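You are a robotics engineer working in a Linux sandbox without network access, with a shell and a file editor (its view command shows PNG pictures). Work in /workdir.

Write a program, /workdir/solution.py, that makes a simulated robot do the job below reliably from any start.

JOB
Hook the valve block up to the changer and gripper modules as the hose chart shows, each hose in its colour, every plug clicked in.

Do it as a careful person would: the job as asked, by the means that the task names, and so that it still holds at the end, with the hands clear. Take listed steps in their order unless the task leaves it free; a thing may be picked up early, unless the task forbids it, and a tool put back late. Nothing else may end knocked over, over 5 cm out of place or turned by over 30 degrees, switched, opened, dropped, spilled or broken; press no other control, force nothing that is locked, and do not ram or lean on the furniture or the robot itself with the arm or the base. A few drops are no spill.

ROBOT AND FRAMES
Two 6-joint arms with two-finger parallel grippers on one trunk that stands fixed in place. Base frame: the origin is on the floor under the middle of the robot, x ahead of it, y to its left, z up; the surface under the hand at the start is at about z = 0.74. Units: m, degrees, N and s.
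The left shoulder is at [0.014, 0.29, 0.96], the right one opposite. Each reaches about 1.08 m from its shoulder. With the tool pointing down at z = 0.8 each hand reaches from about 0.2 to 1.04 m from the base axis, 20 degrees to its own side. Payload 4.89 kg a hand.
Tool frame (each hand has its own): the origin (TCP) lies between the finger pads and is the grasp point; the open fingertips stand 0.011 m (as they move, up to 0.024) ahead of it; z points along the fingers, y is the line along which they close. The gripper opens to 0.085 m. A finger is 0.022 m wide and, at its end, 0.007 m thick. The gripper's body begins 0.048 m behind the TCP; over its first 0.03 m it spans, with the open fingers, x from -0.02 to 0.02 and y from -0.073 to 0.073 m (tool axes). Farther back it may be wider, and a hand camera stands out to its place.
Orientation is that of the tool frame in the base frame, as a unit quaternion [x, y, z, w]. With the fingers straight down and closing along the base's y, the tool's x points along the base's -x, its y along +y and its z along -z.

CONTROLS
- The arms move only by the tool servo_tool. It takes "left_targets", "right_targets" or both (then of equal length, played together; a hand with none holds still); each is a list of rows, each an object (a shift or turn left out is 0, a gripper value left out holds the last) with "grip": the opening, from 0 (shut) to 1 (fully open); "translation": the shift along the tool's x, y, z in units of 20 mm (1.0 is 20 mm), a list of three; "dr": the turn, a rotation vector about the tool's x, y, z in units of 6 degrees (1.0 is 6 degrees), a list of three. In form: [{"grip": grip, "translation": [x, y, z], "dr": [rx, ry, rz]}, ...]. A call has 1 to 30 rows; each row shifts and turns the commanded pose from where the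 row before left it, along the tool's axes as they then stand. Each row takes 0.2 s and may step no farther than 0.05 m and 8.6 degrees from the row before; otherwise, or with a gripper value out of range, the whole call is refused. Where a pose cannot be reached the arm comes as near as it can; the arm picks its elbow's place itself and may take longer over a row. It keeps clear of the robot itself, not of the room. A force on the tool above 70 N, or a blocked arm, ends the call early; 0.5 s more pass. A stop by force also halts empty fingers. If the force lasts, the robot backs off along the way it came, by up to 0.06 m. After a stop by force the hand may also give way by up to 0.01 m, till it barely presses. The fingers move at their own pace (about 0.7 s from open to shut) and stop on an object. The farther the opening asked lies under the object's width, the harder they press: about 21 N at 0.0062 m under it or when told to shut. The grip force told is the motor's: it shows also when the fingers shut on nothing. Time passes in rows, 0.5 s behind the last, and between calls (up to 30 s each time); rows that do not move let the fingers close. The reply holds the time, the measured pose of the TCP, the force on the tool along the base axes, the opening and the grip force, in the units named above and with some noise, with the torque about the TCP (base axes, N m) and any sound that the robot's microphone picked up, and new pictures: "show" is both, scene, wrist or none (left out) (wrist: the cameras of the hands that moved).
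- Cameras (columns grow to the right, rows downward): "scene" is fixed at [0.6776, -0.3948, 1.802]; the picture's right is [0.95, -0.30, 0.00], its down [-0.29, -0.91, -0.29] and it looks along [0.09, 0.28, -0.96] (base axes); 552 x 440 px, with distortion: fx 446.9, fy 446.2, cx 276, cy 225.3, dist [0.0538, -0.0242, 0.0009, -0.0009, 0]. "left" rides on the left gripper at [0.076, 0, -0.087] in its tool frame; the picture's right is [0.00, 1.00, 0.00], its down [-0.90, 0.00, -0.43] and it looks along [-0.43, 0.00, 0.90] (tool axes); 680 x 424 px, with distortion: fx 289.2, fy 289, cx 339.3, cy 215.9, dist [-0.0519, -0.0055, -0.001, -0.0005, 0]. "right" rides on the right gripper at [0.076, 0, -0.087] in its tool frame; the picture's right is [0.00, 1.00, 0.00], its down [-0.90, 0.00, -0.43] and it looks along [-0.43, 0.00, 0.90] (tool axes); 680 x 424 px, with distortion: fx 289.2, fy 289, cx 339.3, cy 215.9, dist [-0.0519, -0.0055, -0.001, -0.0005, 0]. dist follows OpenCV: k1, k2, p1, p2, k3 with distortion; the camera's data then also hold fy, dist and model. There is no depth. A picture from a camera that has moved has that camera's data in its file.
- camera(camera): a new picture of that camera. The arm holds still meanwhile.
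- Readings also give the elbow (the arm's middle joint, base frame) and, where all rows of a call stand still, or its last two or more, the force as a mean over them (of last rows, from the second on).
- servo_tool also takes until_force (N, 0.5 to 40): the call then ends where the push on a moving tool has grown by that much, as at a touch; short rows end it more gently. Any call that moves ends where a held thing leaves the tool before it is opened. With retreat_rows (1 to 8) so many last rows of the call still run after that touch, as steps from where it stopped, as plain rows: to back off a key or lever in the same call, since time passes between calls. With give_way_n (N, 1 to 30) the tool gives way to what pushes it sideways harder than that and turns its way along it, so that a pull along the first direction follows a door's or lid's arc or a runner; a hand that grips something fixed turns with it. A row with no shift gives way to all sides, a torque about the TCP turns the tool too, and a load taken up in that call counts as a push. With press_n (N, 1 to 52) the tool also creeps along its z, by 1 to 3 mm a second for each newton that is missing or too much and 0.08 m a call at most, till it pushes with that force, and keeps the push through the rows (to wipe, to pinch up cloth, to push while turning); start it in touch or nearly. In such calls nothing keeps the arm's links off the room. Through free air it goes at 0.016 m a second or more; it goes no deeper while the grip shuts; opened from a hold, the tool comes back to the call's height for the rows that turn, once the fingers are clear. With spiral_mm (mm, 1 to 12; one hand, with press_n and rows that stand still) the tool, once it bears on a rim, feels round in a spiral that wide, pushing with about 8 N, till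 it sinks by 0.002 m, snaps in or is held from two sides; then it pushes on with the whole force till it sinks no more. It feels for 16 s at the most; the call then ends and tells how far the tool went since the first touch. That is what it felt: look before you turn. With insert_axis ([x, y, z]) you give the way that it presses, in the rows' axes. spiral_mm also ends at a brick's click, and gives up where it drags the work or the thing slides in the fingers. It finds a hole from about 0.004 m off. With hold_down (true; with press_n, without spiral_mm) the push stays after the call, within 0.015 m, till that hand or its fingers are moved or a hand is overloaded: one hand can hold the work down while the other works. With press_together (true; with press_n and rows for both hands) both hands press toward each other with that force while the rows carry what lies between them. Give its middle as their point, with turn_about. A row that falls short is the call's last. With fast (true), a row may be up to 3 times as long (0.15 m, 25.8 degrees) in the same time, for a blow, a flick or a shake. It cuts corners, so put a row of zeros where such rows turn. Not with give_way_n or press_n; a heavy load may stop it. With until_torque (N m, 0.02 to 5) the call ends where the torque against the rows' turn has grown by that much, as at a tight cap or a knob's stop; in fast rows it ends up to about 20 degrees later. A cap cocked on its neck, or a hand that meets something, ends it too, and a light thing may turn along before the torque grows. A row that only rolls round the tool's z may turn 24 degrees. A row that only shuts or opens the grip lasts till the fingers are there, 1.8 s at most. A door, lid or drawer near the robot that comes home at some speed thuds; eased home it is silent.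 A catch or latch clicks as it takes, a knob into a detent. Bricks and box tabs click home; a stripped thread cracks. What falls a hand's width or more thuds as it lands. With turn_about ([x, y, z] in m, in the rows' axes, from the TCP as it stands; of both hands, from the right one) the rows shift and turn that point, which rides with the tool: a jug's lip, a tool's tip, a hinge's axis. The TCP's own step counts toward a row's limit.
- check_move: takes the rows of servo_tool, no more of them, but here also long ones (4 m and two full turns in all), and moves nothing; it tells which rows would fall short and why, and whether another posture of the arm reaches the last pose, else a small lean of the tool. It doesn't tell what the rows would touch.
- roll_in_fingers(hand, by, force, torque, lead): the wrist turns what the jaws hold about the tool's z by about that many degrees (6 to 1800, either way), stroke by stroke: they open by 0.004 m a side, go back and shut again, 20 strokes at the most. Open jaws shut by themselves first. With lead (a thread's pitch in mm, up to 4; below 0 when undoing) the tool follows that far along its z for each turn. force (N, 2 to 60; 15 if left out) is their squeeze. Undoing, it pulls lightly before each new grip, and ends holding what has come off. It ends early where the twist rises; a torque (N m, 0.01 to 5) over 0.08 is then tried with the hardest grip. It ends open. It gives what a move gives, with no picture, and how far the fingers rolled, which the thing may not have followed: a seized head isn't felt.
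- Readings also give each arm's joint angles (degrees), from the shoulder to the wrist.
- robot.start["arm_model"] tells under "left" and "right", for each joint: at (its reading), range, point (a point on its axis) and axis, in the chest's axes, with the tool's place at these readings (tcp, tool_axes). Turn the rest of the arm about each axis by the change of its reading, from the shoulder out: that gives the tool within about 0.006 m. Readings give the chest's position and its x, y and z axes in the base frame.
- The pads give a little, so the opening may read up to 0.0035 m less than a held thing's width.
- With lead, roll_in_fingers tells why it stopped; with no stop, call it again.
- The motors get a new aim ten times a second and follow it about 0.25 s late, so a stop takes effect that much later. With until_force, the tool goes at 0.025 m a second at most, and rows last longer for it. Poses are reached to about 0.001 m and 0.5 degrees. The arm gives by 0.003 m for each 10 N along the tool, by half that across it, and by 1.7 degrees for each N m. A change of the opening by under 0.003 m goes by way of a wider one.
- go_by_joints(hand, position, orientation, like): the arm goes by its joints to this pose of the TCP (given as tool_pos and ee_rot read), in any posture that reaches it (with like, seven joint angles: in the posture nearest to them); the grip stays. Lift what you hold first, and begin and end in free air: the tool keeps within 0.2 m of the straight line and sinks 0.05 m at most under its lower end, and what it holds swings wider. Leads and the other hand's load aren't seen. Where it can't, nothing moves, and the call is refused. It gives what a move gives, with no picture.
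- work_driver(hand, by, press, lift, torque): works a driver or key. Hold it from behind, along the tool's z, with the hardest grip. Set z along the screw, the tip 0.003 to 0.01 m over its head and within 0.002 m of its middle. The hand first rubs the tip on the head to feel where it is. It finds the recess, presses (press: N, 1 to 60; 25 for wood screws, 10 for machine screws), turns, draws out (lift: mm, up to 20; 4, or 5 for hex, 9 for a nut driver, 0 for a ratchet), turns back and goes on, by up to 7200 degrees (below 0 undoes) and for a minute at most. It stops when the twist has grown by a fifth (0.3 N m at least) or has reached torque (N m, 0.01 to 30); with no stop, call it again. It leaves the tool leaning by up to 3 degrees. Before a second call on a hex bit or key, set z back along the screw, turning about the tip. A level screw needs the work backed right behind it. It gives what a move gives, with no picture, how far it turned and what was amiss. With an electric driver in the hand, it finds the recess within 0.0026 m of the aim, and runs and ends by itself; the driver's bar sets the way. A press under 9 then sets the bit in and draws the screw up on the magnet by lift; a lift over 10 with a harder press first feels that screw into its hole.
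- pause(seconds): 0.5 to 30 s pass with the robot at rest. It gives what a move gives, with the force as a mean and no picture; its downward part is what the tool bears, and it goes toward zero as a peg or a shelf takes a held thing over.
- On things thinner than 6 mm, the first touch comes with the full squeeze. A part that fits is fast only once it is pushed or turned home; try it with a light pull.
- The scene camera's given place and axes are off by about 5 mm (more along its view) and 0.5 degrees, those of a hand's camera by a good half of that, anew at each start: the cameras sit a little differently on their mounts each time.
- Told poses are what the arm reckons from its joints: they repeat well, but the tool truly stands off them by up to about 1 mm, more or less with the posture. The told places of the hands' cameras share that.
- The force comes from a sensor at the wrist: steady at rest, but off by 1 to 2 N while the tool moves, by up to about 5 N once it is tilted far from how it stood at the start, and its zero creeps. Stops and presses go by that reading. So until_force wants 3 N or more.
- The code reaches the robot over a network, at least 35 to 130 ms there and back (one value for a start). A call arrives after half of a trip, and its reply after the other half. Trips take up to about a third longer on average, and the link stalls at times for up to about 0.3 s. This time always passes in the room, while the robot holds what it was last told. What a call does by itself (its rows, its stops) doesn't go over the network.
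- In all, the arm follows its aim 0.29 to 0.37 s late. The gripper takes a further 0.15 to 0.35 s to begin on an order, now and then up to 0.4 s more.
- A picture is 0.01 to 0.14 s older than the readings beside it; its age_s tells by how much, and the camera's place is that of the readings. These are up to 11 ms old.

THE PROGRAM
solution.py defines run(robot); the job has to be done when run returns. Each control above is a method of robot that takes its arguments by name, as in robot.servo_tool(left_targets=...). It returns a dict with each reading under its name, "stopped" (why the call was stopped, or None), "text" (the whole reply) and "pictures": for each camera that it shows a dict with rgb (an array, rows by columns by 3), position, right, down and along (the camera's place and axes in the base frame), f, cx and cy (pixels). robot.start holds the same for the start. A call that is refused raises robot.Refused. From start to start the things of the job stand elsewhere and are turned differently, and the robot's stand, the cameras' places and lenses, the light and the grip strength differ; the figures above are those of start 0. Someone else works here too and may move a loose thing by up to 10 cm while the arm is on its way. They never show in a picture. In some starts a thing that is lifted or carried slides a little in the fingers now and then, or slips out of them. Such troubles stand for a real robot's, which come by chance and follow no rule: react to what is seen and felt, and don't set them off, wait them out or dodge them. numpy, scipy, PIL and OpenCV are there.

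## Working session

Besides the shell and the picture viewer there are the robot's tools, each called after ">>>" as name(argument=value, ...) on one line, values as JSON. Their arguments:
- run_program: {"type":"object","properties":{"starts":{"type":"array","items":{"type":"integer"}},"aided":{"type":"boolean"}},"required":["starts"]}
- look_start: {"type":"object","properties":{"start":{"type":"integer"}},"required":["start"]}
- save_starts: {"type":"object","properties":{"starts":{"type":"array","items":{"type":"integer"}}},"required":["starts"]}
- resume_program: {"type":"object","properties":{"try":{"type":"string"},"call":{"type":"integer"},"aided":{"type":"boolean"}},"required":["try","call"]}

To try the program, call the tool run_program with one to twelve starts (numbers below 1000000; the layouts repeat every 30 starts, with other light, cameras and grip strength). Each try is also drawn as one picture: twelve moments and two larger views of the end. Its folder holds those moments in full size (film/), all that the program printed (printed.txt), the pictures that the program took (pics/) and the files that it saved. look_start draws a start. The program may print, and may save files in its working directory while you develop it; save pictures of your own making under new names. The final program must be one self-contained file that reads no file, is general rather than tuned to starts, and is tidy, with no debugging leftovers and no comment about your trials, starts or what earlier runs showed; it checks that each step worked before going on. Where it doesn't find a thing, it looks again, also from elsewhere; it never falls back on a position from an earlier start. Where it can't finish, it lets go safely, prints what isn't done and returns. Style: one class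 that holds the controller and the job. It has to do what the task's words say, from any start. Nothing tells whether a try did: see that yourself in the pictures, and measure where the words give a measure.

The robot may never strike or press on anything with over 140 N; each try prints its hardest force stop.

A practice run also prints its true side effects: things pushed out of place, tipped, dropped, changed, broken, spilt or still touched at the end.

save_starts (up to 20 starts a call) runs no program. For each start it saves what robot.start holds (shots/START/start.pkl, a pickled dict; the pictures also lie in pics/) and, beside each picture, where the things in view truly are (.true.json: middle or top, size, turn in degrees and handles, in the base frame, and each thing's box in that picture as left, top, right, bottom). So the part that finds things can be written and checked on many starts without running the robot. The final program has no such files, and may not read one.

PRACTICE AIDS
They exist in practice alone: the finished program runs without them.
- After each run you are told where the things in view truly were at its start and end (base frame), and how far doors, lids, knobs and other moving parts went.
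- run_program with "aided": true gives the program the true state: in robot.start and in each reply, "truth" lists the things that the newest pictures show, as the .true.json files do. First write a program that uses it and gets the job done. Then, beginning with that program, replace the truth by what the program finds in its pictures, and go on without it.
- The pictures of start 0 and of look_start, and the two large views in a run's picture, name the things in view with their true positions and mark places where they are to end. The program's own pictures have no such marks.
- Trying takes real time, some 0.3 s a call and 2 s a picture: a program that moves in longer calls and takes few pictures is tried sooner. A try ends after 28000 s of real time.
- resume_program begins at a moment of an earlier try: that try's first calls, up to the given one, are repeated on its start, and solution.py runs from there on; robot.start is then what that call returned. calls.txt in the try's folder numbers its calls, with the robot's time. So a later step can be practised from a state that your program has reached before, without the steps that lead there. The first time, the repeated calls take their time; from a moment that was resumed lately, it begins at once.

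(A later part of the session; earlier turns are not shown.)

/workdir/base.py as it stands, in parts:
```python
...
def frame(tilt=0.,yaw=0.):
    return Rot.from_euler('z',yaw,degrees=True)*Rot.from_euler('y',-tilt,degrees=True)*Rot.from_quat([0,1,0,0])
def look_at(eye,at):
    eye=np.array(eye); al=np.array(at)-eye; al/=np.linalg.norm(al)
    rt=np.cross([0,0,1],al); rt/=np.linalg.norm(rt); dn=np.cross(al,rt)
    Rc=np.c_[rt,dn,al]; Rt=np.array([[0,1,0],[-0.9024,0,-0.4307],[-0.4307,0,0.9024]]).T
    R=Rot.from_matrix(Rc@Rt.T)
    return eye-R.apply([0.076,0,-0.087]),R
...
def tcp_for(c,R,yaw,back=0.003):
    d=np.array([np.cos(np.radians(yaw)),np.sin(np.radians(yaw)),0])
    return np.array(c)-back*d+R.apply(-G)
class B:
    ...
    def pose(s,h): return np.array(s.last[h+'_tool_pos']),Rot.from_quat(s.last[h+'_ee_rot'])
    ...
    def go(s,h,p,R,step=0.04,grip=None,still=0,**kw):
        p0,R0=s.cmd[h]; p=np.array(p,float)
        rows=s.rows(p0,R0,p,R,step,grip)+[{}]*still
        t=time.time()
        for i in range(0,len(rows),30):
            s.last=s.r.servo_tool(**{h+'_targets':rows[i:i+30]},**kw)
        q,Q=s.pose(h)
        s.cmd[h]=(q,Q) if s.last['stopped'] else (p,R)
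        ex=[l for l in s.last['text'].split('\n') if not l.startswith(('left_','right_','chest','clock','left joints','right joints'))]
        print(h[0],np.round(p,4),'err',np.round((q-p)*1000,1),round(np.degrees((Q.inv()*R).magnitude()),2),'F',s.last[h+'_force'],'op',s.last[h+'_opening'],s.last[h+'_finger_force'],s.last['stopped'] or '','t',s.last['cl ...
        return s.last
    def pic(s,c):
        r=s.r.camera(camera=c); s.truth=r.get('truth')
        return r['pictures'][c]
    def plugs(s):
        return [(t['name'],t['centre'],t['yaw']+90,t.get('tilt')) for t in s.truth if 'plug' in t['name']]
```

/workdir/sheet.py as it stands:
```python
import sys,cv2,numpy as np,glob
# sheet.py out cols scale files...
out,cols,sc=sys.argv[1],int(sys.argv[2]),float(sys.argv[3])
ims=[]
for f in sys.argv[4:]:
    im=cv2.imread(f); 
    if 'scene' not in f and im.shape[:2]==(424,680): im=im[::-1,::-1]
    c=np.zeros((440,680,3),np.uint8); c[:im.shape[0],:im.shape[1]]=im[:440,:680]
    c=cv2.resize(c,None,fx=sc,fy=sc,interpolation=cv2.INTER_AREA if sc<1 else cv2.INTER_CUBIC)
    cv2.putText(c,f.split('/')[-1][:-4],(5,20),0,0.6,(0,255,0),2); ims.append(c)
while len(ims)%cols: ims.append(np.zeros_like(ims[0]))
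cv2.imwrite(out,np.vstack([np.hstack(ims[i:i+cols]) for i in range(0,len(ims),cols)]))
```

View /workdir/tmp/a.png

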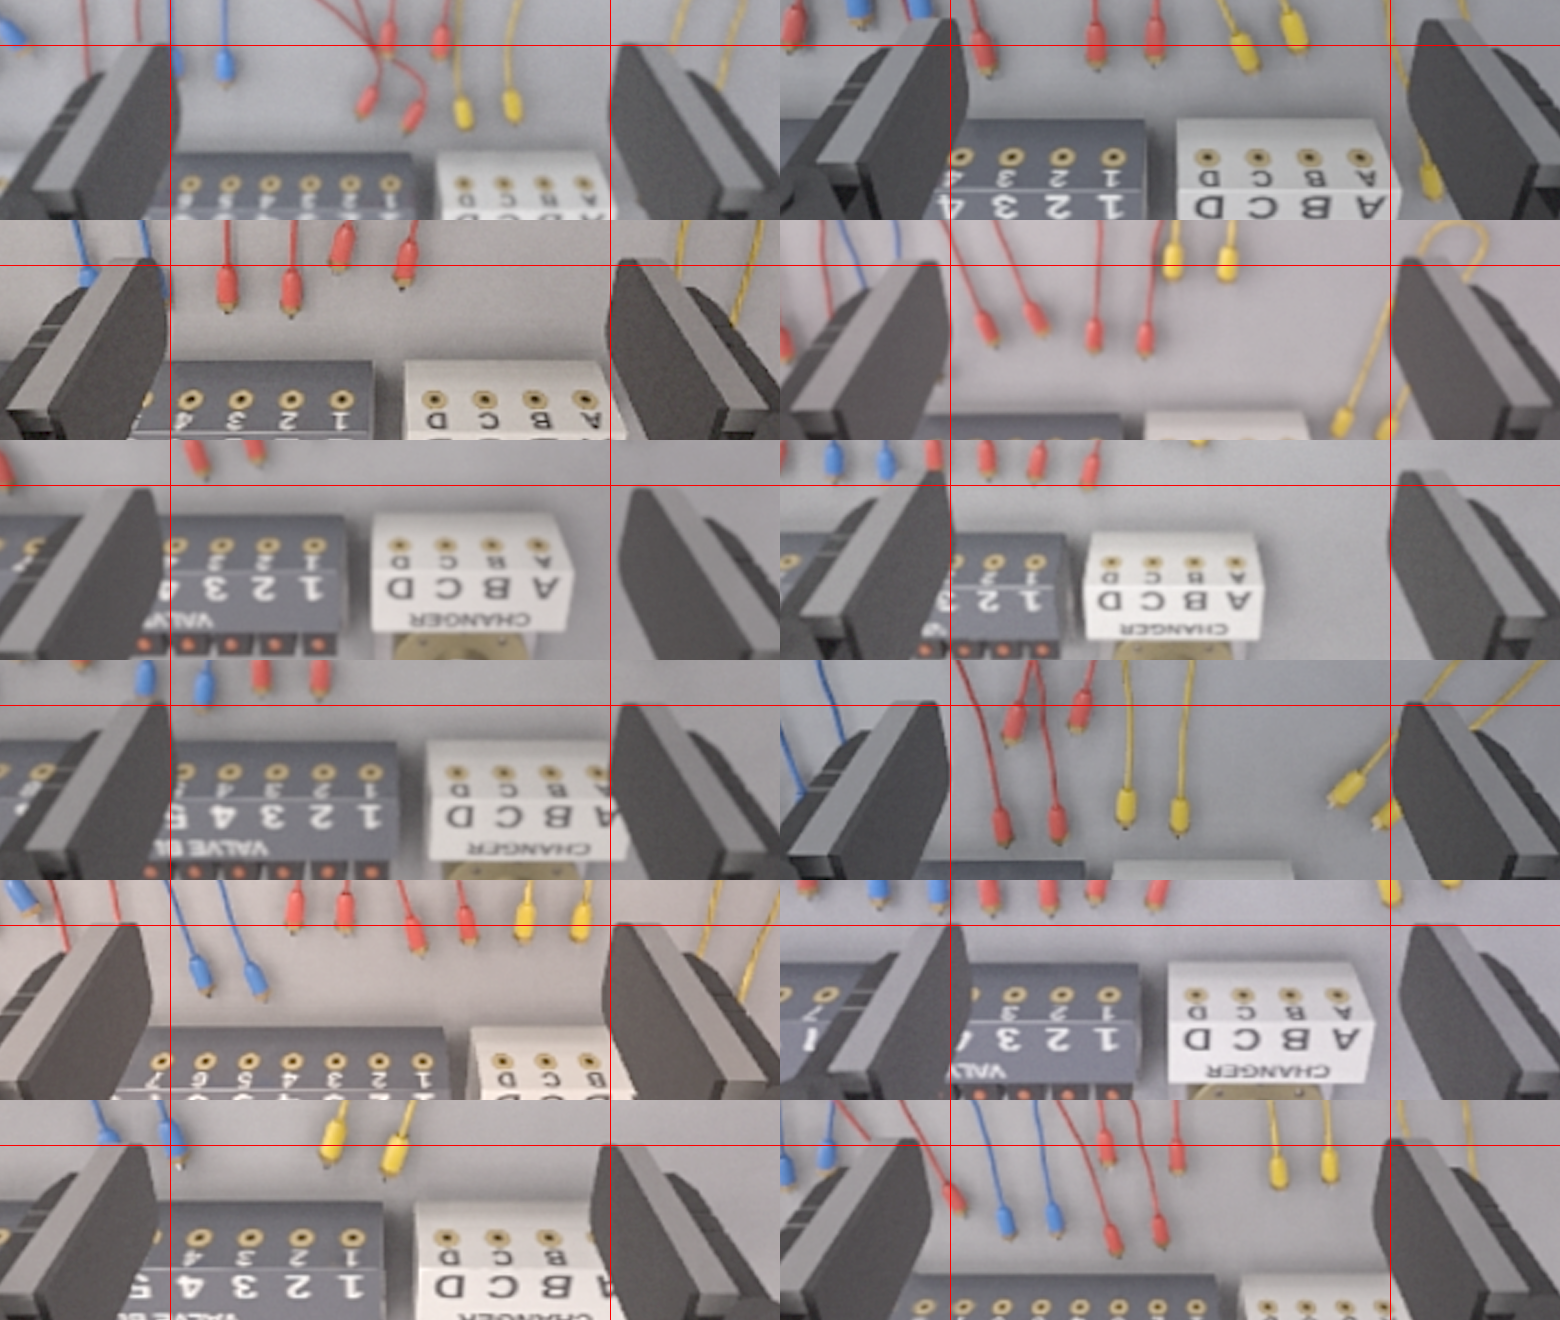

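```bash
cd /workdir; python3 - <<'EOF'
import re
s=open('base.py').read()
s=s.replace("        ex=[l for","        if not s.last['stopped'] and np.linalg.norm(s.last[h+'_force'][:2])<2.5 and np.linalg.norm(q-p)<0.004: s.cmd[h]=(p+0.6*(q-p),R*Rot.from_rotvec(0.4*(R.inv()*Q).as_rotvec()))\n        ex=[l for")
s=s.replace("        print(h[0]","        if not getattr(s,'quiet',0): print(h[0]")
open('base.py','w').write(s)
EOF
cat base.py > solution.py; cat >> solution.py <<'EOF'
def run(robot):
    b=B(robot)
    T=20
    def pick(h,c,yaw):
        R=frame(T,yaw); p=tcp_for(c,R,yaw)
        b.go(h,p+[0,0,0.06],R,grip=0.3)
        b.go(h,p,R,step=0.015)
        b.go(h,p,R,grip=0)
        b.go(h,p+[0,0,0.05],R,step=0.02)
    def put(h,c,yaw):
        R=frame(T,yaw); p=tcp_for(c,R,yaw)
        b.go(h,p+[0,0,0.06],R,step=0.025)
        b.go(h,p+[0,0,0.001],R,step=0.015)
        b.go(h,p+[0,0,0.001],R,grip=0.3)
        b.go(h,p+[0,0,0.06],R,step=0.02)
    b.quiet=1
    b.go('right',[0.62,-0.28,1.02],frame(5)); b.go('left',[0.62,0.22,1.02],frame(5)); b.pic('left'); b.pic('right')
    pick('left',[0.808,-0.036,0.747],-4)
    h='left';R=frame(T,0); p0=tcp_for([0.908-0.021,0.0355,0.7795],R,0)
    b.go(h,p0-[0.03,0,-0.02],R,step=0.03)
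    for dy,dz in [(0,0),(1.5,0),(2.5,0),(3.5,0),(5,0),(-2.5,0),(-3.5,0),(0,1.5),(0,2.5),(0,3.5),(0,-1.5),(0,-2.5),(0,-3.5)]:
        p=p0+np.array([0,dy,dz])/1000
        b.go(h,p-[0.008,0,0],R,step=0.01); b.go(h,p-[0.008,0,0],R)
        f0=np.array(b.last['left_force'])
        out=[]
        for x in (-3,0,2,4):
            b.go(h,p+[x/1000,0,0],R,step=0.002)
            q=(b.pose(h)[0]-p0)*1000; f=np.array(b.last['left_force'])-f0
            out.append(f"{x}: q{np.round(q,1)} f{np.round(f,0)} {b.last.get('heard','')}")
            if f[0]<-9: break
        print(dy,dz,' | '.join(out))
        b.go(h,p-[0.008,0,0],R,step=0.01)
    b.pic('left')
    b.quiet=0
    p=p0+[0,0.004,0.001]
    b.go(h,p-[0.006,0,0],R,step=0.01)
    r=robot.servo_tool(left_targets=[{}]*3,press_n=18,spiral_mm=6,insert_axis=list(R.inv().apply([1,0,0])))
    print(r['text']); b.last=r; q,Q=b.pose(h); b.cmd[h]=(q,Q); print((q-p0)*1000)
    b.go(h,q,Q,still=2)
    for k in (2,4,6,8): b.go(h,q-[k/1000,0,0],Q,step=0.002)
    b.pic('left')
    b.go(h,q-[0.002,0,0],Q,step=0.002)
    b.go(h,q-[0.002,0,0],Q,grip=0.25)
    b.go(h,q+[-0.01,0,0.05],Q)
    b.quiet=1
    # park a hose by translating its plugs back
    pick('left',[0.782,0.148,0.747],-5); put('left',[0.63,0.17,0.747],0)
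    b.go('left',[0.62,0.22,1.02],frame(5),grip=1); b.pic('left'); print(b.plugs())
    c=[p for p in b.plugs() if p[0]=='red plug' and abs(p[1][0]-0.778)<0.03 and abs(p[1][1]-0.104)<0.03][0]
    pick('left',c[1],c[2]); put('left',[0.63,0.10,0.747],0)
    b.go('left',[0.55,0.22,1.02],frame(0),grip=1); b.pic('left'); print(b.plugs())
    robot.pause(seconds=10); b.pic('left'); print(b.plugs())
    # drop a plug from 10 cm
    pick('right',[0.901,-0.439,0.747],24)
    b.quiet=0
    b.go('right',[0.8,-0.40,0.87],frame(T,0)); b.go('right',[0.8,-0.40,0.87],frame(T,0),grip=1)
    b.go('right',[0.62,-0.28,1.02],frame(5));b.pic('right'); print(b.plugs())
EOF
```

```text
(no output)
```

>>> run_program(starts=[0], aided=true)

```text
start 0: the program crashed; ended at 137 s after 116 calls; force stops 0; side effects: none; picture: runs/006_start0/film.png
truly, at the start (base frame, m): blue hose middle [0.677, -0.047, 0.743]; blue plug middle [0.808, -0.036, 0.747], turned -94.0 degrees; blue plug middle [0.804, -0.079, 0.747], turned -94.0 degrees; red hose middle [0.651, 0.137, 0.743]; red plug middle [0.782, 0.148, 0.747], turned -95.0 degrees; red plug middle [0.778, 0.104, 0.747], turned -95.0 degrees; yellow hose middle [0.823, 0.37, 0.743]; yellow plug middle [0.953, 0.394, 0.747], turned -89.0 degrees; yellow plug middle [0.953, 0.349, 0.747], turned -89.0 degrees; blue hose middle [0.791, -0.513, 0.743]; blue plug middle [0.901, -0.439, 0.747], turned -66.0 degrees; blue plug middle [0.919, -0.479, 0.747], turned -66.0 degrees; red hose middle [0.741, 0.073, 0.743]; red plug middle [0.862, 0.125, 0.747], turned -112.0 degrees; red plug middle [0.845, 0.084, 0.747], turned -112.0 degrees; yellow hose middle [0.726, 0.187, 0.743]
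truly, at the end (base frame, m): blue hose middle [0.736, 0.022, 0.751]; blue plug middle [0.888, 0.036, 0.779], turned -92.0 degrees; blue plug middle [0.817, -0.085, 0.747], turned -122.0 degrees; red hose middle [0.553, 0.098, 0.734]; red plug middle [0.629, 0.174, 0.751], turned -86.0 degrees; red plug middle [0.706, 0.108, 0.747], turned -81.0 degrees; yellow hose middle [0.823, 0.37, 0.743]; yellow plug middle [0.953, 0.394, 0.747], turned -89.0 degrees; yellow plug middle [0.953, 0.349, 0.747], turned -89.0 degrees; blue hose middle [0.791, -0.513, 0.743]; blue plug middle [0.901, -0.439, 0.747], turned -66.0 degrees; blue plug middle [0.919, -0.479, 0.747], turned -66.0 degrees; red hose middle [0.746, 0.074, 0.743]; red plug middle [0.865, 0.125, 0.747], turned -114.0 degrees; red plug middle [0.852, 0.083, 0.747], turned -114.0 degrees; yellow hose middle [0.726, 0.185, 0.743]
 [0.0, 0.999, 0.002, 0.043]
right_force: [-0.1, -0.2, 1.7]
right_mean force: [0.41, -0.55, 0.69]
right_ft_torque: [0.01, 0.02, -0.03]
right_opening: 0.0851
right_finger_force: 0.0
right_joint angles: [0.5, 9.4, 0.0, 99.3, 113.6, 89.9, 0.5]
right_elbow: [0.13, -0.412, 1.3791]
left joints allow a turn about the tool's z of: [190.0, -150.0]
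the left tool went since the first touch: [0.0109, -0.0041, 0.0037]
chest position: [-0.0001, 0.0001, 0.9601]
chest axes: [[1.0, 0.0, 0.0002], [0.0, 1.0, 0.0], [-0.0002, 0.0, 1.0]]
heard: snap
stopped in row 3 (left hand): it sank and bears again, or is held from two sides; the commanded pose is now the measured one
[ 9.40303777 -0.2         4.78241468]
l [0.8881 0.0353 0.8047] err [-0.1  0.  -0.1] 0.21 F [-1.2, -0.4, 2.4] op 0.0137 21.1  t 113.0 
l [0.8861 0.0353 0.8047] err [ 1.9  0.  -0.1] 0.13 F [2.9, -1.8, 0.4] op 0.0137 20.5  t 113.9 
l [0.8841 0.0353 0.8047] err [ 3.6  0.1 -0.2] 0.58 F [8.7, -2.0, -0.4] op 0.0137 20.7  t 115.0 
l [0.8821 0.0353 0.8047] err [ 1.7  0.5 -0.4] 0.27 F [3.2, -1.4, 0.7] op 0.0137 20.8  t 116.1 
l [0.8801 0.0353 0.8047] err [-0.1  0.3 -0.3] 0.16 F [-0.6, -0.7, -0.3] op 0.0137 20.8  t 117.2 ['heard: pop']
l [0.8861 0.0353 0.8047] err [-2.   0.3  0. ] 0.48 F [-7.4, 1.1, 1.1] op 0.0137 21.1  t 118.8 
l [0.8861 0.0353 0.8047] err [-2.   0.3  0. ] 0.48 F [-1.0, 0.6, -0.1] op 0.0212 0.2  t 120.5 
l [0.8781 0.0353 0.8547] err [ 0.9 -0.1  0.1] 0.17 F [-0.4, -0.5, -0.2] op 0.0212 0.0  t 121.7 
[('blue plug', [0.888, 0.036, 0.779], -2.0, 92), ('blue plug', [0.817, -0.085, 0.747], -32.0, 90), ('red plug', [0.629, 0.174, 0.751], 4.0, 92), ('red plug', [0.706, 0.108, 0.747], 9.0, 90), ('yellow plug', [0.953, 0.394, 0.747], 1.0, 90), ('yellow plug', [0.953, 0.349, 0.747], 1.0, 90), ('blue plug', [0.901, -0.439, 0.747], 24.0, 90), ('blue plug', [0.919, -0.479, 0.747], 24.0, 90), ('red plug', [0.865, 0.125, 0.747], -24.0, 90), ('red plug', [0.852, 0.083, 0.747], -24.0, 90)]
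Traceback (most recent call last):
  File "solution.py", line 95, in run
    c=[p for p in b.plugs() if p[0]=='red plug' and abs(p[1][0]-0.778)<0.03 and abs(p[1][1]-0.104)<0.03][0]
      ~~~~~~~~~~~~~~~~~~~~~~~~~~~~~~~~~~~~~~~~~~~~~~~~~~~~~~~~~~~~~~~~~~~~~~~~~~~~~~~~~~~~~~~~~~~~~~~~~~^^^
IndexError: list index out of range
```

```bash
cd /workdir; head -34 runs/006_start0/printed.txt | cut -c1-230 | sed 's/  */ /g';  python3 sheet.py tmp/a.png 2 1 $(ls runs/006_start0/pics/*.png | tail -n +4)
```

```text
0 0 -3: q[-2.5 0.9 -0.3] f[ 1. -0. -0.] | 0: q[-0.6 -0.5 0.6] f[-2. -1. -0.] | 2: q[ 0.6 -1. 0.8] f[-4. 1. -0.] | 4: q[ 1.7 -0.7 0.9] f[-7. 1. 1.] 
1.5 0 -3: q[-2.8 1.3 -0.1] f[-0. -1. 0.] | 0: q[-1.1 1.1 -0.1] f[-4. -1. 1.] | 2: q[ 0.1 -0.2 0.5] f[-4. -4. 1.] | 4: q[ 1.7 -0.4 0.5] f[-7. -4. 1.] 
2.5 0 -3: q[-3.5 2.6 -0.2] f[-0. 0. -1.] | 0: q[-1.9 2.2 -0.3] f[-4. -1. 1.] | 2: q[0.3 0. 0.4] f[-4. -5. 2.] | 4: q[1.8 0. 0.7] f[-8. -5. 1.] 
3.5 0 -3: q[-2.4 3.3 -0.2] f[-0. 0. -0.] | 0: q[-2. 3.2 -0.1] f[-7. -0. 1.] | 2: q[-1.8 2.6 -0.5] f[-13. 2. 0.] 
5 0 -3: q[-3.5 4.5 0.5] f[-1. -0. 0.] | 0: q[-2.1 4.6 0.3] f[-6. 0. 2.] | 2: q[-1.8 4.4 -0. ] f[-13. 2. 2.] 
-2.5 0 -3: q[-3. -2.2 -0.3] f[0. 0. 0.] | 0: q[-0.2 -1.2 0.1] f[-2. 3. 0.] | 2: q[ 0.5 -1.2 0.3] f[-5. 4. 2.] | 4: q[ 2.2 -1.2 0.3] f[-9. 4. 2.] 
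-3.5 0 -3: q[-3.5 -3.7 -0.7] f[-1. 0. -0.] | 0: q[-1.7 -3.9 -0.3] f[-6. 1. -0.] | 2: q[-1.3 -3.9 -0.1] f[-13. 1. 2.] 
0 1.5 -3: q[-3.5 -0.4 1.2] f[-1. -0. 1.] | 0: q[-0.6 -0.2 1.5] f[-4. -1. 1.] | 2: q[ 0.4 -0.2 1.7] f[-4. -0. 0.] | 4: q[ 1.8 -0.2 1.8] f[-8. -0. 1.] 
0 2.5 -3: q[-3.1 0. 2.4] f[ 0. -0. -0.] | 0: q[-0.7 -0.5 2.6] f[-2. -2. 0.] | 2: q[ 0.3 -0.6 2.5] f[-4. -1. 1.] | 4: q[ 1.4 -0.7 2.2] f[-6. -1. 1.] 
0 3.5 -3: q[-3.1 0.4 3.4] f[-0. 0. -0.] | 0: q[-0.9 0. 3.6] f[-3. 0. 0.] | 2: q[ 0.6 -0.2 3.5] f[-5. 1. 0.] | 4: q[ 1.7 -0.5 3.2] f[-7. 1. 0.] 
0 -1.5 -3: q[-2.7 0.1 -1.9] f[-0. -1. -0.] | 0: q[-2. -0.1 -1.8] f[-6. -1. 2.] | 2: q[-1.5 -0.6 -2.2] f[-13. 1. 0.] 
0 -2.5 -3: q[-3.5 0. -2.5] f[ 0. 0. -1.] | 0: q[-1.8 -0.3 -2.7] f[-7. 0. 1.] | 2: q[-1.4 -0.6 -3.2] f[-13. 2. -1.] 
0 -3.5 -3: q[-4. -0.1 -3.5] f[ 0. -0. 1.] | 0: q[-1.6 -0.4 -3.6] f[-7. 1. 0.] | 2: q[-1.4 -0.4 -3.5] f[-11. 2. 0.] 
l [0.8727 0.0395 0.8009] err [-0.1 0. -0. ] 0.12 F [-1.1, -0.5, -0.1] op 0.014 21.0 t 104.5 
clock: 111.7
left_tool_pos: [0.8881, 0.0353, 0.8047]
left_ee_rot: [0.002, 0.992, 0.0, 0.13]
left_force: [-2.4, -0.8, 2.0]
left_mean force: [-8.33, -0.25, 0.26]
left_ft_torque: [0.02, -0.08, 0.06]
left_opening: 0.0137
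left_finger_force: 20.6
left_joint angles: [17.7, 63.8, 0.0, 46.2, 124.2, 94.5, 16.9]
left_elbow: [0.4212, 0.2981, 1.148]
right_tool_pos: [0.6196, -0.2803, 1.0206]
right_ee_rot: [0.0, 0.999, 0.002, 0.043]
right_force: [-0.1, -0.2, 1.7]
right_mean force: [0.41, -0.55, 0.69]
right_ft_torque: [0.01, 0.02, -0.03]
right_opening: 0.0851
right_finger_force: 0.0
right_joint angles: [0.5, 9.4, 0.0, 99.3, 113.6, 89.9, 0.5]
right_elbow: [0.13, -0.412, 1.3791]
left joints allow a turn about the tool's z of: [190.0, -150.0]
```

View /workdir/tmp/a.png

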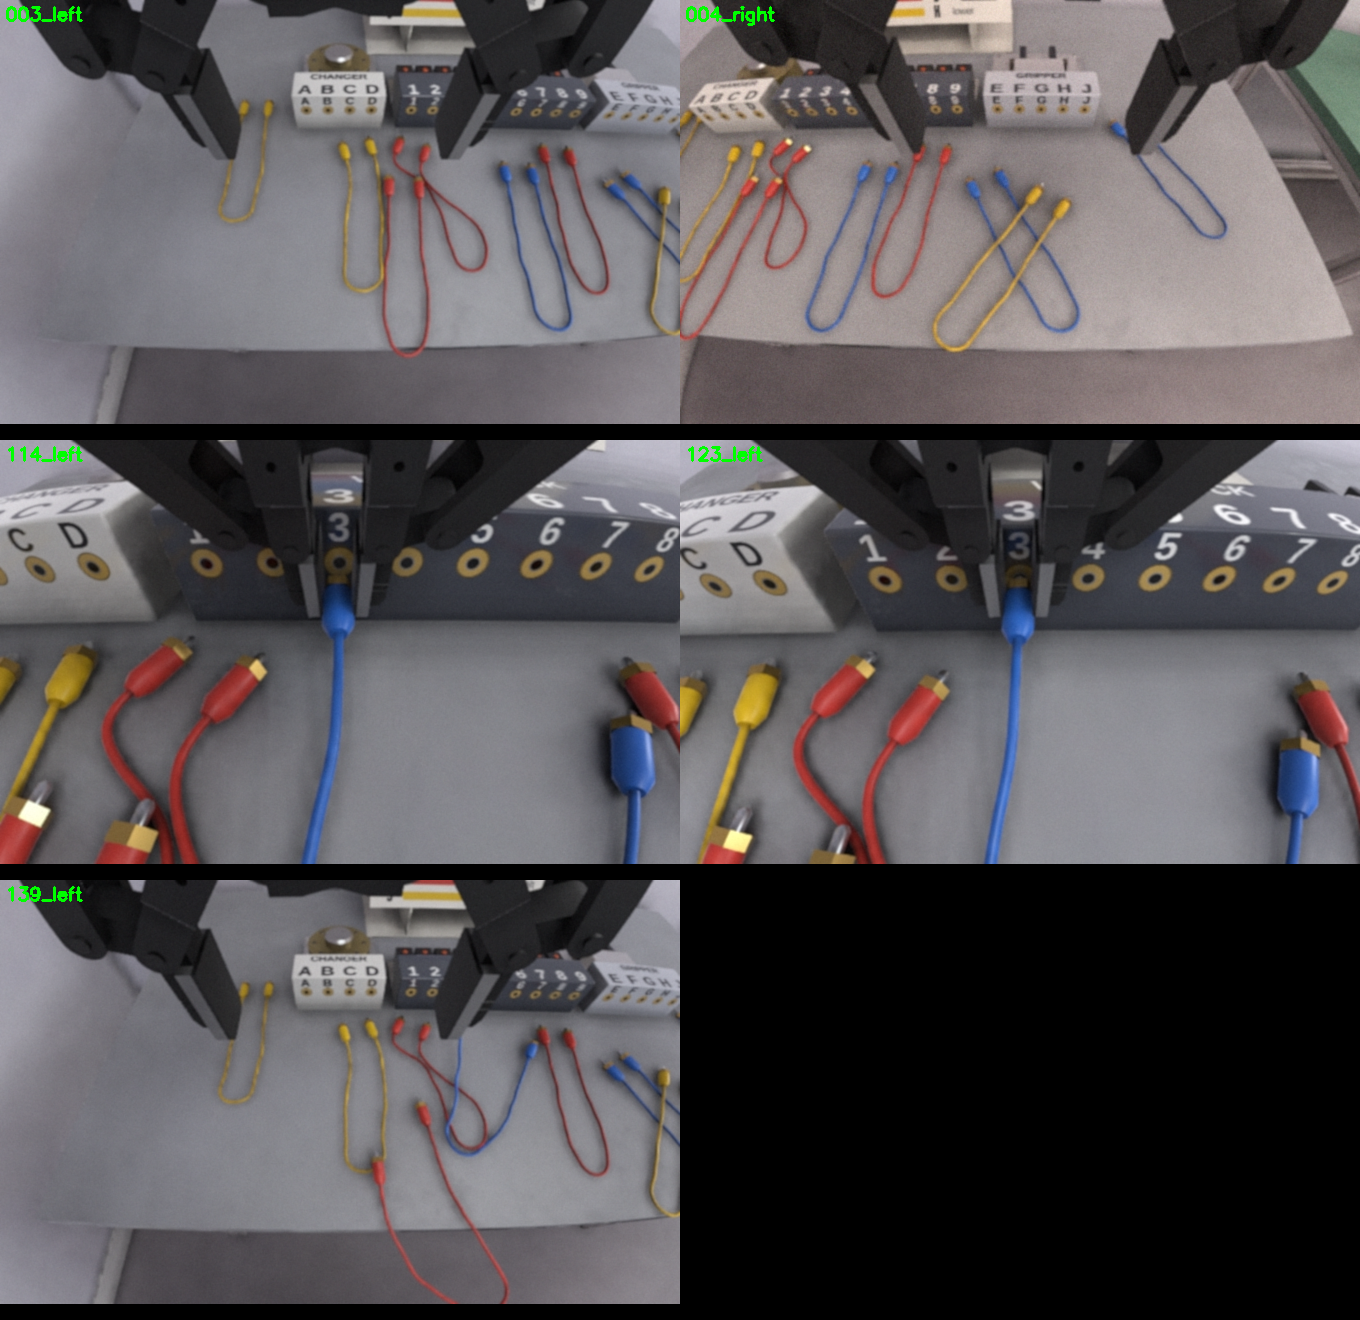

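```bash
cd /workdir; cat base.py > solution.py; cat >> solution.py <<'EOF'
def run(robot):
    b=B(robot); b.quiet=1
    T0=robot.start['truth']
    def cam(h,c,t,**k):
        R=frame(t); b.go(h,np.array(c)-R.apply([0.076,0,-0.087]),R,**k); b.pic(h)
    def pano():
        for h,y in (('left',0.28),('right',-0.33)):
            cam(h,[0.70,y,1.08],-22,grip=1); cam(h,[0.70,y,1.08],10)
    pano()
    for y in (0.22,0.05): b.go('left',[0.85,y,0.86],frame(20)); b.pic('left')
    b.go('left',[0.88,0.0,1.03],frame(65)); b.pic('left')
    b.go('left',[0.7,0.4,1.0],frame(0))
    for y in (-0.30,-0.10): b.go('right',[0.85,y,0.86],frame(20)); b.pic('right')
    b.quiet=0
    # carry the first listed hose by its bend
    t=T0[0]; C=np.array(t['corners'])[:,:2]; P=np.array([T0[1]['centre'][:2],T0[2]['centre'][:2]])
    m=P.mean(0); d=np.linalg.norm(C-m,axis=1); far=C[np.argsort(d)[-2:]].mean(0)
    u=(m-far)/np.linalg.norm(m-far); yaw=np.degrees(np.arctan2(u[1],u[0])); far=far-0.003*u
    print(t,far,yaw)
    h='right'; R=frame(0,yaw+90)
    b.go(h,[*far,0.86],R,grip=0.3); b.pic(h)
    b.go(h,[*far,0.7645],R,step=0.02); b.go(h,[*far,0.7645],R,grip=0); b.pic(h)
    p,Q=look_at([0.62,0.25,0.98],[0.75,-0.3,0.85]); b.go('left',p,Q)
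    b.go(h,[*(far+0.02*u),0.86],R,step=0.025);b.pic('left')
    b.go(h,[*(far+0.10*u),1.06],R,step=0.025);b.pic('left')
    R=frame(0,90)
    b.go(h,[0.78,-0.60,1.06],R,step=0.025,still=3);b.pic('left');b.pic('scene')
    b.go(h,[0.76,-0.60,0.96],R,step=0.025)
    b.go(h,[0.68,-0.60,0.84],R,step=0.025);b.pic('left')
    b.go(h,[0.62,-0.60,0.768],R,step=0.025)
    b.go(h,[0.62,-0.60,0.768],R,grip=0.3)
    b.go(h,[0.62,-0.60,0.9],R)
    b.go('left',[0.7,0.4,1.0],frame(0))
    pano()
EOF
```

```text
(no output)
```

>>> run_program(starts=[1,4,19,21], aided=true)

```text
start 1: the program ran to its end; ended at 63 s after 47 calls; force stops 0; side effects: ah blue hose1 a on the floor; ah blue hose1 b on the floor; picture: runs/007_start1/film.png
truly, at the start (base frame, m): blue hose middle [0.674, 0.009, 0.745]; blue plug middle [0.804, 0.028, 0.747], turned -89.0 degrees; blue plug middle [0.803, -0.014, 0.747], turned -94.0 degrees; red hose middle [0.706, 0.16, 0.744]; red plug middle [0.833, 0.184, 0.747], turned -92.0 degrees; red plug middle [0.837, 0.143, 0.747], turned -91.0 degrees; yellow hose middle [0.836, 0.376, 0.743]; yellow plug middle [0.951, 0.439, 0.747], turned -71.0 degrees; yellow plug middle [0.966, 0.397, 0.747], turned -71.0 degrees; blue hose middle [0.833, -0.411, 0.743]; blue plug middle [0.963, -0.385, 0.747], turned -88.0 degrees; blue plug middle [0.964, -0.429, 0.747], turned -88.0 degrees; red hose middle [0.721, 0.027, 0.745]; red plug middle [0.844, 0.066, 0.747], turned -85.0 degrees; red plug middle [0.856, 0.023, 0.747], turned -84.0 degrees; yellow hose middle [0.717, 0.212, 0.744]
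truly, at the end (base frame, m): red hose middle [0.706, 0.16, 0.744]; red plug middle [0.833, 0.184, 0.747], turned -92.0 degrees; red plug middle [0.837, 0.143, 0.747], turned -91.0 degrees; yellow hose middle [0.836, 0.376, 0.743]; yellow plug middle [0.951, 0.439, 0.747], turned -71.0 degrees; yellow plug middle [0.966, 0.397, 0.747], turned -71.0 degrees; blue hose middle [0.833, -0.411, 0.743]; blue plug middle [0.963, -0.385, 0.747], turned -88.0 degrees; blue plug middle [0.964, -0.429, 0.747], turned -88.0 degrees; red hose middle [0.7, 0.029, 0.744]; red plug middle [0.812, 0.069, 0.747], turned -91.0 degrees; red plug middle [0.841, 0.027, 0.747], turned -87.0 degrees; yellow hose middle [0.717, 0.212, 0.744]; yellow plug middle [0.827, 0.279, 0.747], turned -70.0 degrees; yellow plug middle [0.844, 0.247, 0.747], turned -67.0 degrees; blue hose middle [0.661, -0.194, 0.743]
{'name': 'blue hose', 'centre': [0.674, 0.009, 0.745], 'corners': [[0.579, 0.025, 0.743], [0.578, -0.006, 0.748], [0.784, -0.012, 0.747], [0.784, 0.027, 0.747]], 'top_z': 0.749} [0.57550019 0.00953333] -0.6365935759634865
r [0.5755 0.0095 0.86  ] err [1.1 1.7 1. ] 0.16 F [0.2, -0.5, 0.0] op 0.0259 0.1  t 24.8 
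r [0.5755 0.0095 0.7645] err [-0.5  0.9  0.4] 0.12 F [-0.6, -0.3, 0.8] op 0.0259 0.1  t 26.6 
r [0.5755 0.0095 0.7645] err [0.6 0.1 0.6] 0.16 F [-0.7, -0.3, 0.2] op 0.0029 24.5  t 28.1 
l [0.6465 0.1377 0.9854] err [ 0.5 -0.4 -0.2] 0.27 F [-0.7, 3.2, -0.2] op 0.0851 0.0  t 31.3 
r [0.5955 0.0093 0.86  ] err [ 0.2  0.2 -0.3] 0.16 F [-0.3, 0.2, -0.6] op 0.0029 25.1  t 32.8 
r [0.6755 0.0084 1.06  ] err [-0.3 -0.1 -0.6] 0.12 F [0.0, -0.8, -0.6] op 0.0029 24.1  t 35.4 
r [ 0.78 -0.6   1.06] err [-1.5  0.2  0.8] 0.24 F [-0.1, -0.5, -0.4] op 0.0029 24.6  t 41.8 
r [ 0.76 -0.6   0.96] err [-0.4  0.4  0.7] 0.14 F [-0.4, -0.7, 0.0] op 0.0029 24.9  t 43.6 
r [ 0.68 -0.6   0.84] err [ 0.1  0.7 -0.7] 0.14 F [0.4, 0.0, 0.3] op 0.0029 24.7  t 45.5 
r [ 0.62  -0.6    0.768] err [-0.7 -0.3  0.4] 0.14 F [-0.5, -0.1, 0.9] op 0.0029 25.1  t 47.1 
r [ 0.62  -0.6    0.768] err [ 0.2  0.1 -0.2] 0.4 F [-0.4, -0.5, 0.5] op 0.0259 0.0  t 48.6 
r [ 0.62 -0.6   0.9 ] err [-0.2 -0.2 -0.4] 0.42 F [-0.3, -0.1, -0.5] op 0.0259 0.1  t 50.1 
l [0.7 0.4 1. ] err [ 0.6 -0.2  0. ] 0.11 F [-0.3, -0.4, 0.0] op 0.0851 0.0  t 53.2 ['heard: thud, thud']
l [0.7379 0.28   0.9709] err [ 0.9  1.4 -0.2] 0.28 F [-0.2, 0.2, -0.2] op 0.0851 0.0  t 55.6 
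l [0.79   0.28   1.0075] err [ 0.6 -1.1 -1. ] 0.12 F [-0.3, 0.1, 0.2] op 0.0851 0.0  t 58.2 
r [ 0.7379 -0.33    0.9709] err [ 0.4  0.8 -0.5] 0.3 F [-0.8, -1.0, 0.7] op 0.0851 0.0  t 61.4 
r [ 0.79   -0.33    1.0075] err [-0.7 -0.2  0.4] 0.44 F [-0.7, -0.3, -0.3] op 0.0851 0.1  t 63.2

start 4: the program ran to its end; ended at 57 s after 48 calls; force stops 1, the hardest at 70 N; side effects: none; picture: runs/007_start4/film.png
truly, at the start (base frame, m): blue hose middle [0.678, 0.152, 0.745]; blue plug middle [0.806, 0.119, 0.747], turned -106.0 degrees; blue plug middle [0.786, 0.078, 0.747], turned -116.0 degrees; red hose middle [0.678, 0.247, 0.743]; red plug middle [0.802, 0.292, 0.747], turned -80.0 degrees; red plug middle [0.81, 0.249, 0.747], turned -80.0 degrees; yellow hose middle [0.687, 0.54, 0.743]; yellow plug middle [0.814, 0.504, 0.747], turned -115.0 degrees; yellow plug middle [0.795, 0.464, 0.747], turned -115.0 degrees; blue hose middle [0.696, -0.29, 0.743]; blue plug middle [0.821, -0.248, 0.747], turned -81.0 degrees; blue plug middle [0.828, -0.292, 0.747], turned -81.0 degrees; red hose middle [0.716, 0.165, 0.744]; red plug middle [0.838, 0.21, 0.747], turned -83.0 degrees; red plug middle [0.85, 0.166, 0.747], turned -80.0 degrees; yellow hose middle [0.628, 0.415, 0.743]
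truly, at the end (base frame, m): blue hose middle [0.663, -0.515, 0.744]; blue plug middle [0.701, -0.375, 0.749], turned -16.0 degrees; blue plug middle [0.703, -0.41, 0.751], turned -13.0 degrees; red hose middle [0.678, 0.248, 0.743]; red plug middle [0.802, 0.292, 0.747], turned -80.0 degrees; red plug middle [0.81, 0.249, 0.747], turned -80.0 degrees; yellow hose middle [0.687, 0.54, 0.743]; yellow plug middle [0.814, 0.504, 0.747], turned -115.0 degrees; yellow plug middle [0.795, 0.464, 0.747], turned -115.0 degrees; blue hose middle [0.804, -0.392, 0.743]; blue plug middle [0.809, -0.261, 0.747], turned -14.0 degrees; blue plug middle [0.849, -0.269, 0.747], turned -17.0 degrees; red hose middle [0.678, -0.398, 0.744]; red plug middle [0.682, -0.264, 0.747], turned -6.0 degrees; red plug middle [0.697, -0.274, 0.747], turned -2.0 degrees; yellow hose middle [0.628, 0.415, 0.743]
.4  t 24.9 
l [0.6465 0.1377 0.9854] err [ 27.6 132.6   7.6] 45.44 F [2.1, 0.6, -0.4] op 0.0853 0.1  t 27.1 ['left hand out of reach, approached as far as the arm can: row 7 (row 7: the arm would meet the other arm; short by 0.022 m and 8.0 degrees)']
r [0.6088 0.1886 0.86  ] err [-17.5   8.9 -92.3] 0.33 F [0.3, -0.5, 0.3] op 0.0031 26.6  t 27.9 ['right hand out of reach, approached as far as the arm can: row 1 (row 1: the arm would meet the other arm; short by 0.021 m and 0.0 degrees)']
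r [0.6809 0.1539 1.06  ] err [ -89.6   43.5 -292.5] 0.33 F [-0.1, -0.2, 0.4] op 0.0031 27.1  t 28.9 ['right hand out of reach, approached as far as the arm can: row 1 (row 1: the arm would meet the other arm; short by 0.024 m and 0.0 degrees)']
r [ 0.78 -0.6   1.06] err [ -88.5   43.  -291.9] 0.34 F [0.0, 1.1, 2.6] op 0.0031 26.8  t 37.1 
r [ 0.76 -0.6   0.96] err [ -67.7   41.9 -192.2] 0.74 F [-0.3, 0.5, 7.0] op 0.0031 26.8 stopped in row 3 (right hand): the force on the tool passed its limit at 70 N (the readings are from after the stop); the commanded pose is now the measured one t 38.8 ['stops so far: 1, the hardest at 70 N', 'stopped in row 3 (right hand): the force on the tool passed its limit at 70 N (the readings are from after the stop); the commanded pose is now the measured one']
r [ 0.68 -0.6   0.84] err [-1.7  0.4 -0.6] 0.4 F [0.2, -0.5, -0.3] op 0.0031 26.9  t 40.3 ['stops so far: 1, the hardest at 70 N']
r [ 0.62  -0.6    0.768] err [-0.1 -0.1 -1. ] 0.3 F [0.2, 0.2, 0.6] op 0.0031 26.7  t 41.8 ['stops so far: 1, the hardest at 70 N']
r [ 0.62  -0.6    0.768] err [-0.4  0.  -1. ] 0.3 F [0.1, -0.4, 0.5] op 0.0252 0.1  t 43.3 ['stops so far: 1, the hardest at 70 N']
r [ 0.62 -0.6   0.9 ] err [-0.1  0.9  0.3] 0.51 F [0.3, 0.1, 0.3] op 0.0252 0.0  t 44.7 ['stops so far: 1, the hardest at 70 N']
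l [0.7 0.4 1. ] err [-113.5  103.3   94.1] 45.41 F [-1.0, -0.7, -0.8] op 0.0853 0.1  t 47.8 ['stops so far: 1, the hardest at 70 N']
l [0.7379 0.28   0.9709] err [-75.4 159.8  42.3] 45.49 F [-1.8, 0.3, -1.3] op 0.0853 0.0  t 50.1 ['stops so far: 1, the hardest at 70 N']
l [0.79   0.28   1.0075] err [-73.  185.6  24.2] 45.65 F [-1.2, -0.2, 0.2] op 0.0853 0.1  t 51.6 ['stops so far: 1, the hardest at 70 N']
r [ 0.7379 -0.33    0.9709] err [-0.1  1.2  0. ] 0.23 F [-0.1, 0.5, 0.8] op 0.0853 0.1  t 54.9 ['stops so far: 1, the hardest at 70 N']
r [ 0.79   -0.33    1.0075] err [-0.2 -0.5 -0.1] 0.29 F [0.8, -0.5, 0.4] op 0.0853 0.1  t 56.7 ['stops so far: 1, the hardest at 70 N']

start 19: the program ran to its end; ended at 59 s after 48 calls; force stops 1, the hardest at 110 N; side effects: none; picture: runs/007_start19/film.png
truly, at the start (base frame, m): blue hose middle [0.67, 0.145, 0.743]; blue plug middle [0.8, 0.123, 0.747], turned -109.0 degrees; blue plug middle [0.786, 0.081, 0.747], turned -109.0 degrees; red hose middle [0.651, 0.261, 0.744]; red plug middle [0.765, 0.339, 0.747], turned -63.0 degrees; red plug middle [0.781, 0.264, 0.747], turned -77.0 degrees; yellow hose middle [0.785, 0.43, 0.743]; yellow plug middle [0.89, 0.509, 0.747], turned -63.0 degrees; yellow plug middle [0.91, 0.469, 0.747], turned -63.0 degrees; blue hose middle [0.827, -0.277, 0.743]; blue plug middle [0.957, -0.3, 0.747], turned -110.0 degrees; blue plug middle [0.942, -0.341, 0.747], turned -110.0 degrees; red hose middle [0.693, 0.223, 0.745]; red plug middle [0.817, 0.219, 0.747], turned -107.0 degrees; red plug middle [0.823, 0.179, 0.747], turned -99.0 degrees; yellow hose middle [0.728, 0.299, 0.745]
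truly, at the end (base frame, m): blue hose middle [0.728, -0.569, 0.705]; blue plug middle [0.819, -0.489, 0.747], turned -48.0 degrees; blue plug middle [0.832, -0.531, 0.748], turned -63.0 degrees; red hose middle [0.651, 0.261, 0.744]; red plug middle [0.765, 0.339, 0.747], turned -63.0 degrees; red plug middle [0.781, 0.264, 0.747], turned -77.0 degrees; yellow hose middle [0.785, 0.43, 0.743]; yellow plug middle [0.89, 0.509, 0.747], turned -63.0 degrees; yellow plug middle [0.91, 0.469, 0.747], turned -63.0 degrees; blue hose middle [0.848, -0.289, 0.743]; blue plug middle [0.976, -0.306, 0.747], turned -112.0 degrees; blue plug middle [0.966, -0.348, 0.747], turned -105.0 degrees; red hose middle [0.693, 0.223, 0.745]; red plug middle [0.817, 0.219, 0.747], turned -107.0 degrees; red plug middle [0.823, 0.179, 0.747], turned -99.0 degrees; yellow hose middle [0.728, 0.299, 0.745]
 0.2, 1.8] op 0.0031 40.7  t 26.3 
l [0.6465 0.1377 0.9854] err [ 20.9 101.4   5.4] 35.12 F [0.8, -0.6, -2.1] op 0.0853 0.0  t 28.8 ['left hand out of reach, approached as far as the arm can: row 8 (row 8: the arm would meet the other arm; short by 0.014 m and 5.0 degrees)']
r [0.5961 0.1695 0.86  ] err [-17.9   5.7 -91.4] 0.05 F [-0.3, -0.4, -0.1] op 0.0031 40.6  t 29.7 ['right hand out of reach, approached as far as the arm can: row 1 (row 1: the arm would meet the other arm; short by 0.02 m and 0.0 degrees)']
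r [0.6718 0.1436 1.06  ] err [ -93.5   31.7 -291.4] 0.05 F [-0.4, -0.9, 0.0] op 0.0031 40.8  t 30.7 ['right hand out of reach, approached as far as the arm can: row 1 (row 1: the arm would meet the other arm; short by 0.024 m and 0.0 degrees)']
r [ 0.78 -0.6   1.06] err [ -94.    32.5 -293.1] 0.27 F [-0.2, 0.3, 0.4] op 0.0031 41.2  t 39.1 
r [ 0.76 -0.6   0.96] err [ -93.8   31.9 -293.2] 0.62 F [1.6, -3.6, 2.5] op 0.0031 41.1  t 41.1 
r [ 0.68 -0.6   0.84] err [ -23.8   31.  -183.7] 2.03 F [-0.6, -1.5, 2.1] op 0.0031 40.6 stopped in row 4 (right hand): the force on the tool passed its limit at 110 N (the readings are from after the stop); the commanded pose is now the measured one t 42.4 ['stops so far: 1, the hardest at 110 N', 'stopped in row 4 (right hand): the force on the tool passed its limit at 110 N (the readings are from after the stop); the commanded pose is now the measured one']
r [ 0.62  -0.6    0.768] err [-0.2  1.3 -1.8] 0.44 F [-0.4, 0.8, -0.9] op 0.0031 40.8  t 44.3 ['stops so far: 1, the hardest at 110 N']
r [ 0.62  -0.6    0.768] err [0.3 0.6 0.1] 0.44 F [0.0, 0.0, 1.1] op 0.026 0.0  t 45.8 ['stops so far: 1, the hardest at 110 N']
r [ 0.62 -0.6   0.9 ] err [-0.7  0.1 -0.1] 0.44 F [0.3, -0.9, 0.2] op 0.026 0.1  t 47.3 ['stops so far: 1, the hardest at 110 N']
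l [0.7 0.4 1. ] err [-92.8  88.9  68.3] 34.93 F [-0.9, -0.7, 1.4] op 0.0853 0.0  t 50.4 ['stops so far: 1, the hardest at 110 N']
l [0.7379 0.28   0.9709] err [-58.3 127.3  27.1] 35.12 F [-0.4, -1.1, 2.1] op 0.0853 0.0  t 51.9 ['stops so far: 1, the hardest at 110 N']
l [0.79   0.28   1.0075] err [-53.6 148.2  12.8] 35.46 F [-0.1, -0.5, 0.5] op 0.0853 0.2  t 53.5 ['stops so far: 1, the hardest at 110 N']
r [ 0.7379 -0.33    0.9709] err [-0.5  0.6  0.3] 0.27 F [-1.1, -1.3, -1.2] op 0.0849 0.0  t 56.8 ['stops so far: 1, the hardest at 110 N']
r [ 0.79   -0.33    1.0075] err [-1.2 -0.3  0.1] 0.32 F [0.5, 0.8, 1.2] op 0.0849 0.1  t 58.6 ['stops so far: 1, the hardest at 110 N']

start 21: the program ran to its end; ended at 59 s after 48 calls; force stops 1, the hardest at 108 N; side effects: none; picture: runs/007_start21/film.png
truly, at the start (base frame, m): blue hose middle [0.66, 0.108, 0.743]; blue plug middle [0.791, 0.125, 0.747], turned -92.0 degrees; blue plug middle [0.789, 0.081, 0.747], turned -92.0 degrees; red hose middle [0.661, 0.263, 0.743]; red plug middle [0.786, 0.304, 0.747], turned -81.0 degrees; red plug middle [0.793, 0.261, 0.747], turned -81.0 degrees; yellow hose middle [0.669, 0.404, 0.743]; yellow plug middle [0.772, 0.486, 0.747], turned -61.0 degrees; yellow plug middle [0.793, 0.447, 0.747], turned -61.0 degrees; blue hose middle [0.708, -0.257, 0.744]; blue plug middle [0.838, -0.244, 0.747], turned -87.0 degrees; blue plug middle [0.837, -0.28, 0.747], turned -94.0 degrees; red hose middle [0.693, 0.191, 0.743]; red plug middle [0.823, 0.211, 0.747], turned -91.0 degrees; red plug middle [0.822, 0.167, 0.747], turned -91.0 degrees; yellow hose middle [0.731, 0.455, 0.747]
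truly, at the end (base frame, m): blue hose middle [0.678, -0.533, 0.737]; blue plug middle [0.695, -0.393, 0.747], turned -10.0 degrees; blue plug middle [0.707, -0.422, 0.747], turned -9.0 degrees; red hose middle [0.661, 0.263, 0.743]; red plug middle [0.786, 0.304, 0.747], turned -81.0 degrees; red plug middle [0.793, 0.261, 0.747], turned -81.0 degrees; yellow hose middle [0.669, 0.404, 0.743]; yellow plug middle [0.772, 0.486, 0.747], turned -61.0 degrees; yellow plug middle [0.793, 0.447, 0.747], turned -61.0 degrees; blue hose middle [0.772, -0.379, 0.744]; blue plug middle [0.813, -0.258, 0.747], turned -31.0 degrees; blue plug middle [0.853, -0.271, 0.747], turned -35.0 degrees; red hose middle [0.693, 0.191, 0.743]; red plug middle [0.823, 0.211, 0.747], turned -91.0 degrees; red plug middle [0.822, 0.167, 0.747], turned -91.0 degrees; yellow hose middle [0.731, 0.455, 0.747]
0.16 F [-0.2, 0.2, 0.0] op 0.0036 22.9  t 25.9 
l [0.6465 0.1377 0.9854] err [ 3.7 16.1 -0.5] 5.63 F [-0.3, 1.7, 1.0] op 0.0853 0.1  t 29.2 ['left hand out of reach, approached as far as the arm can: row 12 (row 12: the arm would meet the other arm; short by 0.017 m and 6.0 degrees)']
r [0.5825 0.1095 0.86  ] err [-17.3   0.5 -85.2] 0.16 F [-0.1, 0.0, -1.0] op 0.0036 23.3  t 30.2 ['right hand out of reach, approached as far as the arm can: row 1 (row 1: the arm would meet the other arm; short by 0.014 m and 0.0 degrees)']
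r [0.6625 0.107  1.06  ] err [ -97.4    3.1 -285.1] 0.16 F [-0.2, 0.0, -0.6] op 0.0036 23.0  t 31.3 ['right hand out of reach, approached as far as the arm can: row 1 (row 1: the arm would meet the other arm; short by 0.024 m and 0.0 degrees)']
r [ 0.78 -0.6   1.06] err [ -99.4    3.1 -286.7] 0.14 F [-0.3, 0.5, 0.0] op 0.0036 22.3  t 39.3 
r [ 0.76 -0.6   0.96] err [ -99.3    3.2 -286.5] 0.18 F [-0.6, -0.1, 1.0] op 0.0036 22.7  t 41.3 
r [ 0.68 -0.6   0.84] err [ -38.1    4.  -185.4] 3.63 F [-0.2, 0.3, 0.6] op 0.0036 23.0 stopped in row 4 (right hand): the force on the tool passed its limit at 108 N (the readings are from after the stop); the commanded pose is now the measured one t 42.7 ['stops so far: 1, the hardest at 108 N', 'stopped in row 4 (right hand): the force on the tool passed its limit at 108 N (the readings are from after the stop); the commanded pose is now the measured one']
r [ 0.62  -0.6    0.768] err [ 2.1  1.5 -1.1] 0.5 F [0.1, -0.3, -0.3] op 0.0036 23.3  t 44.6 ['stops so far: 1, the hardest at 108 N']
r [ 0.62  -0.6    0.768] err [ 1.3  0.7 -0.1] 0.3 F [0.0, 0.1, -0.4] op 0.0256 0.0  t 46.2 ['stops so far: 1, the hardest at 108 N']
r [ 0.62 -0.6   0.9 ] err [0.7 0.  0.4] 0.2 F [0.0, -0.4, -0.4] op 0.0256 0.0  t 47.8 ['stops so far: 1, the hardest at 108 N']
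l [0.7 0.4 1. ] err [-15.7  19.4   7.6] 5.44 F [-0.8, 0.0, 0.0] op 0.0853 0.1  t 51.0 ['stops so far: 1, the hardest at 108 N']
l [0.7379 0.28   0.9709] err [-7.8 23.3  1.9] 5.34 F [-0.4, 0.4, 0.3] op 0.0853 0.0  t 52.5 ['stops so far: 1, the hardest at 108 N']
l [0.79   0.28   1.0075] err [-6.7 26.3 -0.7] 5.77 F [-0.7, -0.1, 0.1] op 0.0853 0.1  t 54.2 ['stops so far: 1, the hardest at 108 N']
r [ 0.7379 -0.33    0.9709] err [-0.1  0.3 -0.9] 0.39 F [0.1, -0.4, 0.2] op 0.0853 0.0  t 57.5 ['stops so far: 1, the hardest at 108 N']
r [ 0.79   -0.33    1.0075] err [-0.3 -0.5  0.4] 0.33 F [-0.9, 0.3, -0.4] op 0.0853 0.1  t 59.3 ['stops so far: 1, the hardest at 108 N']
```

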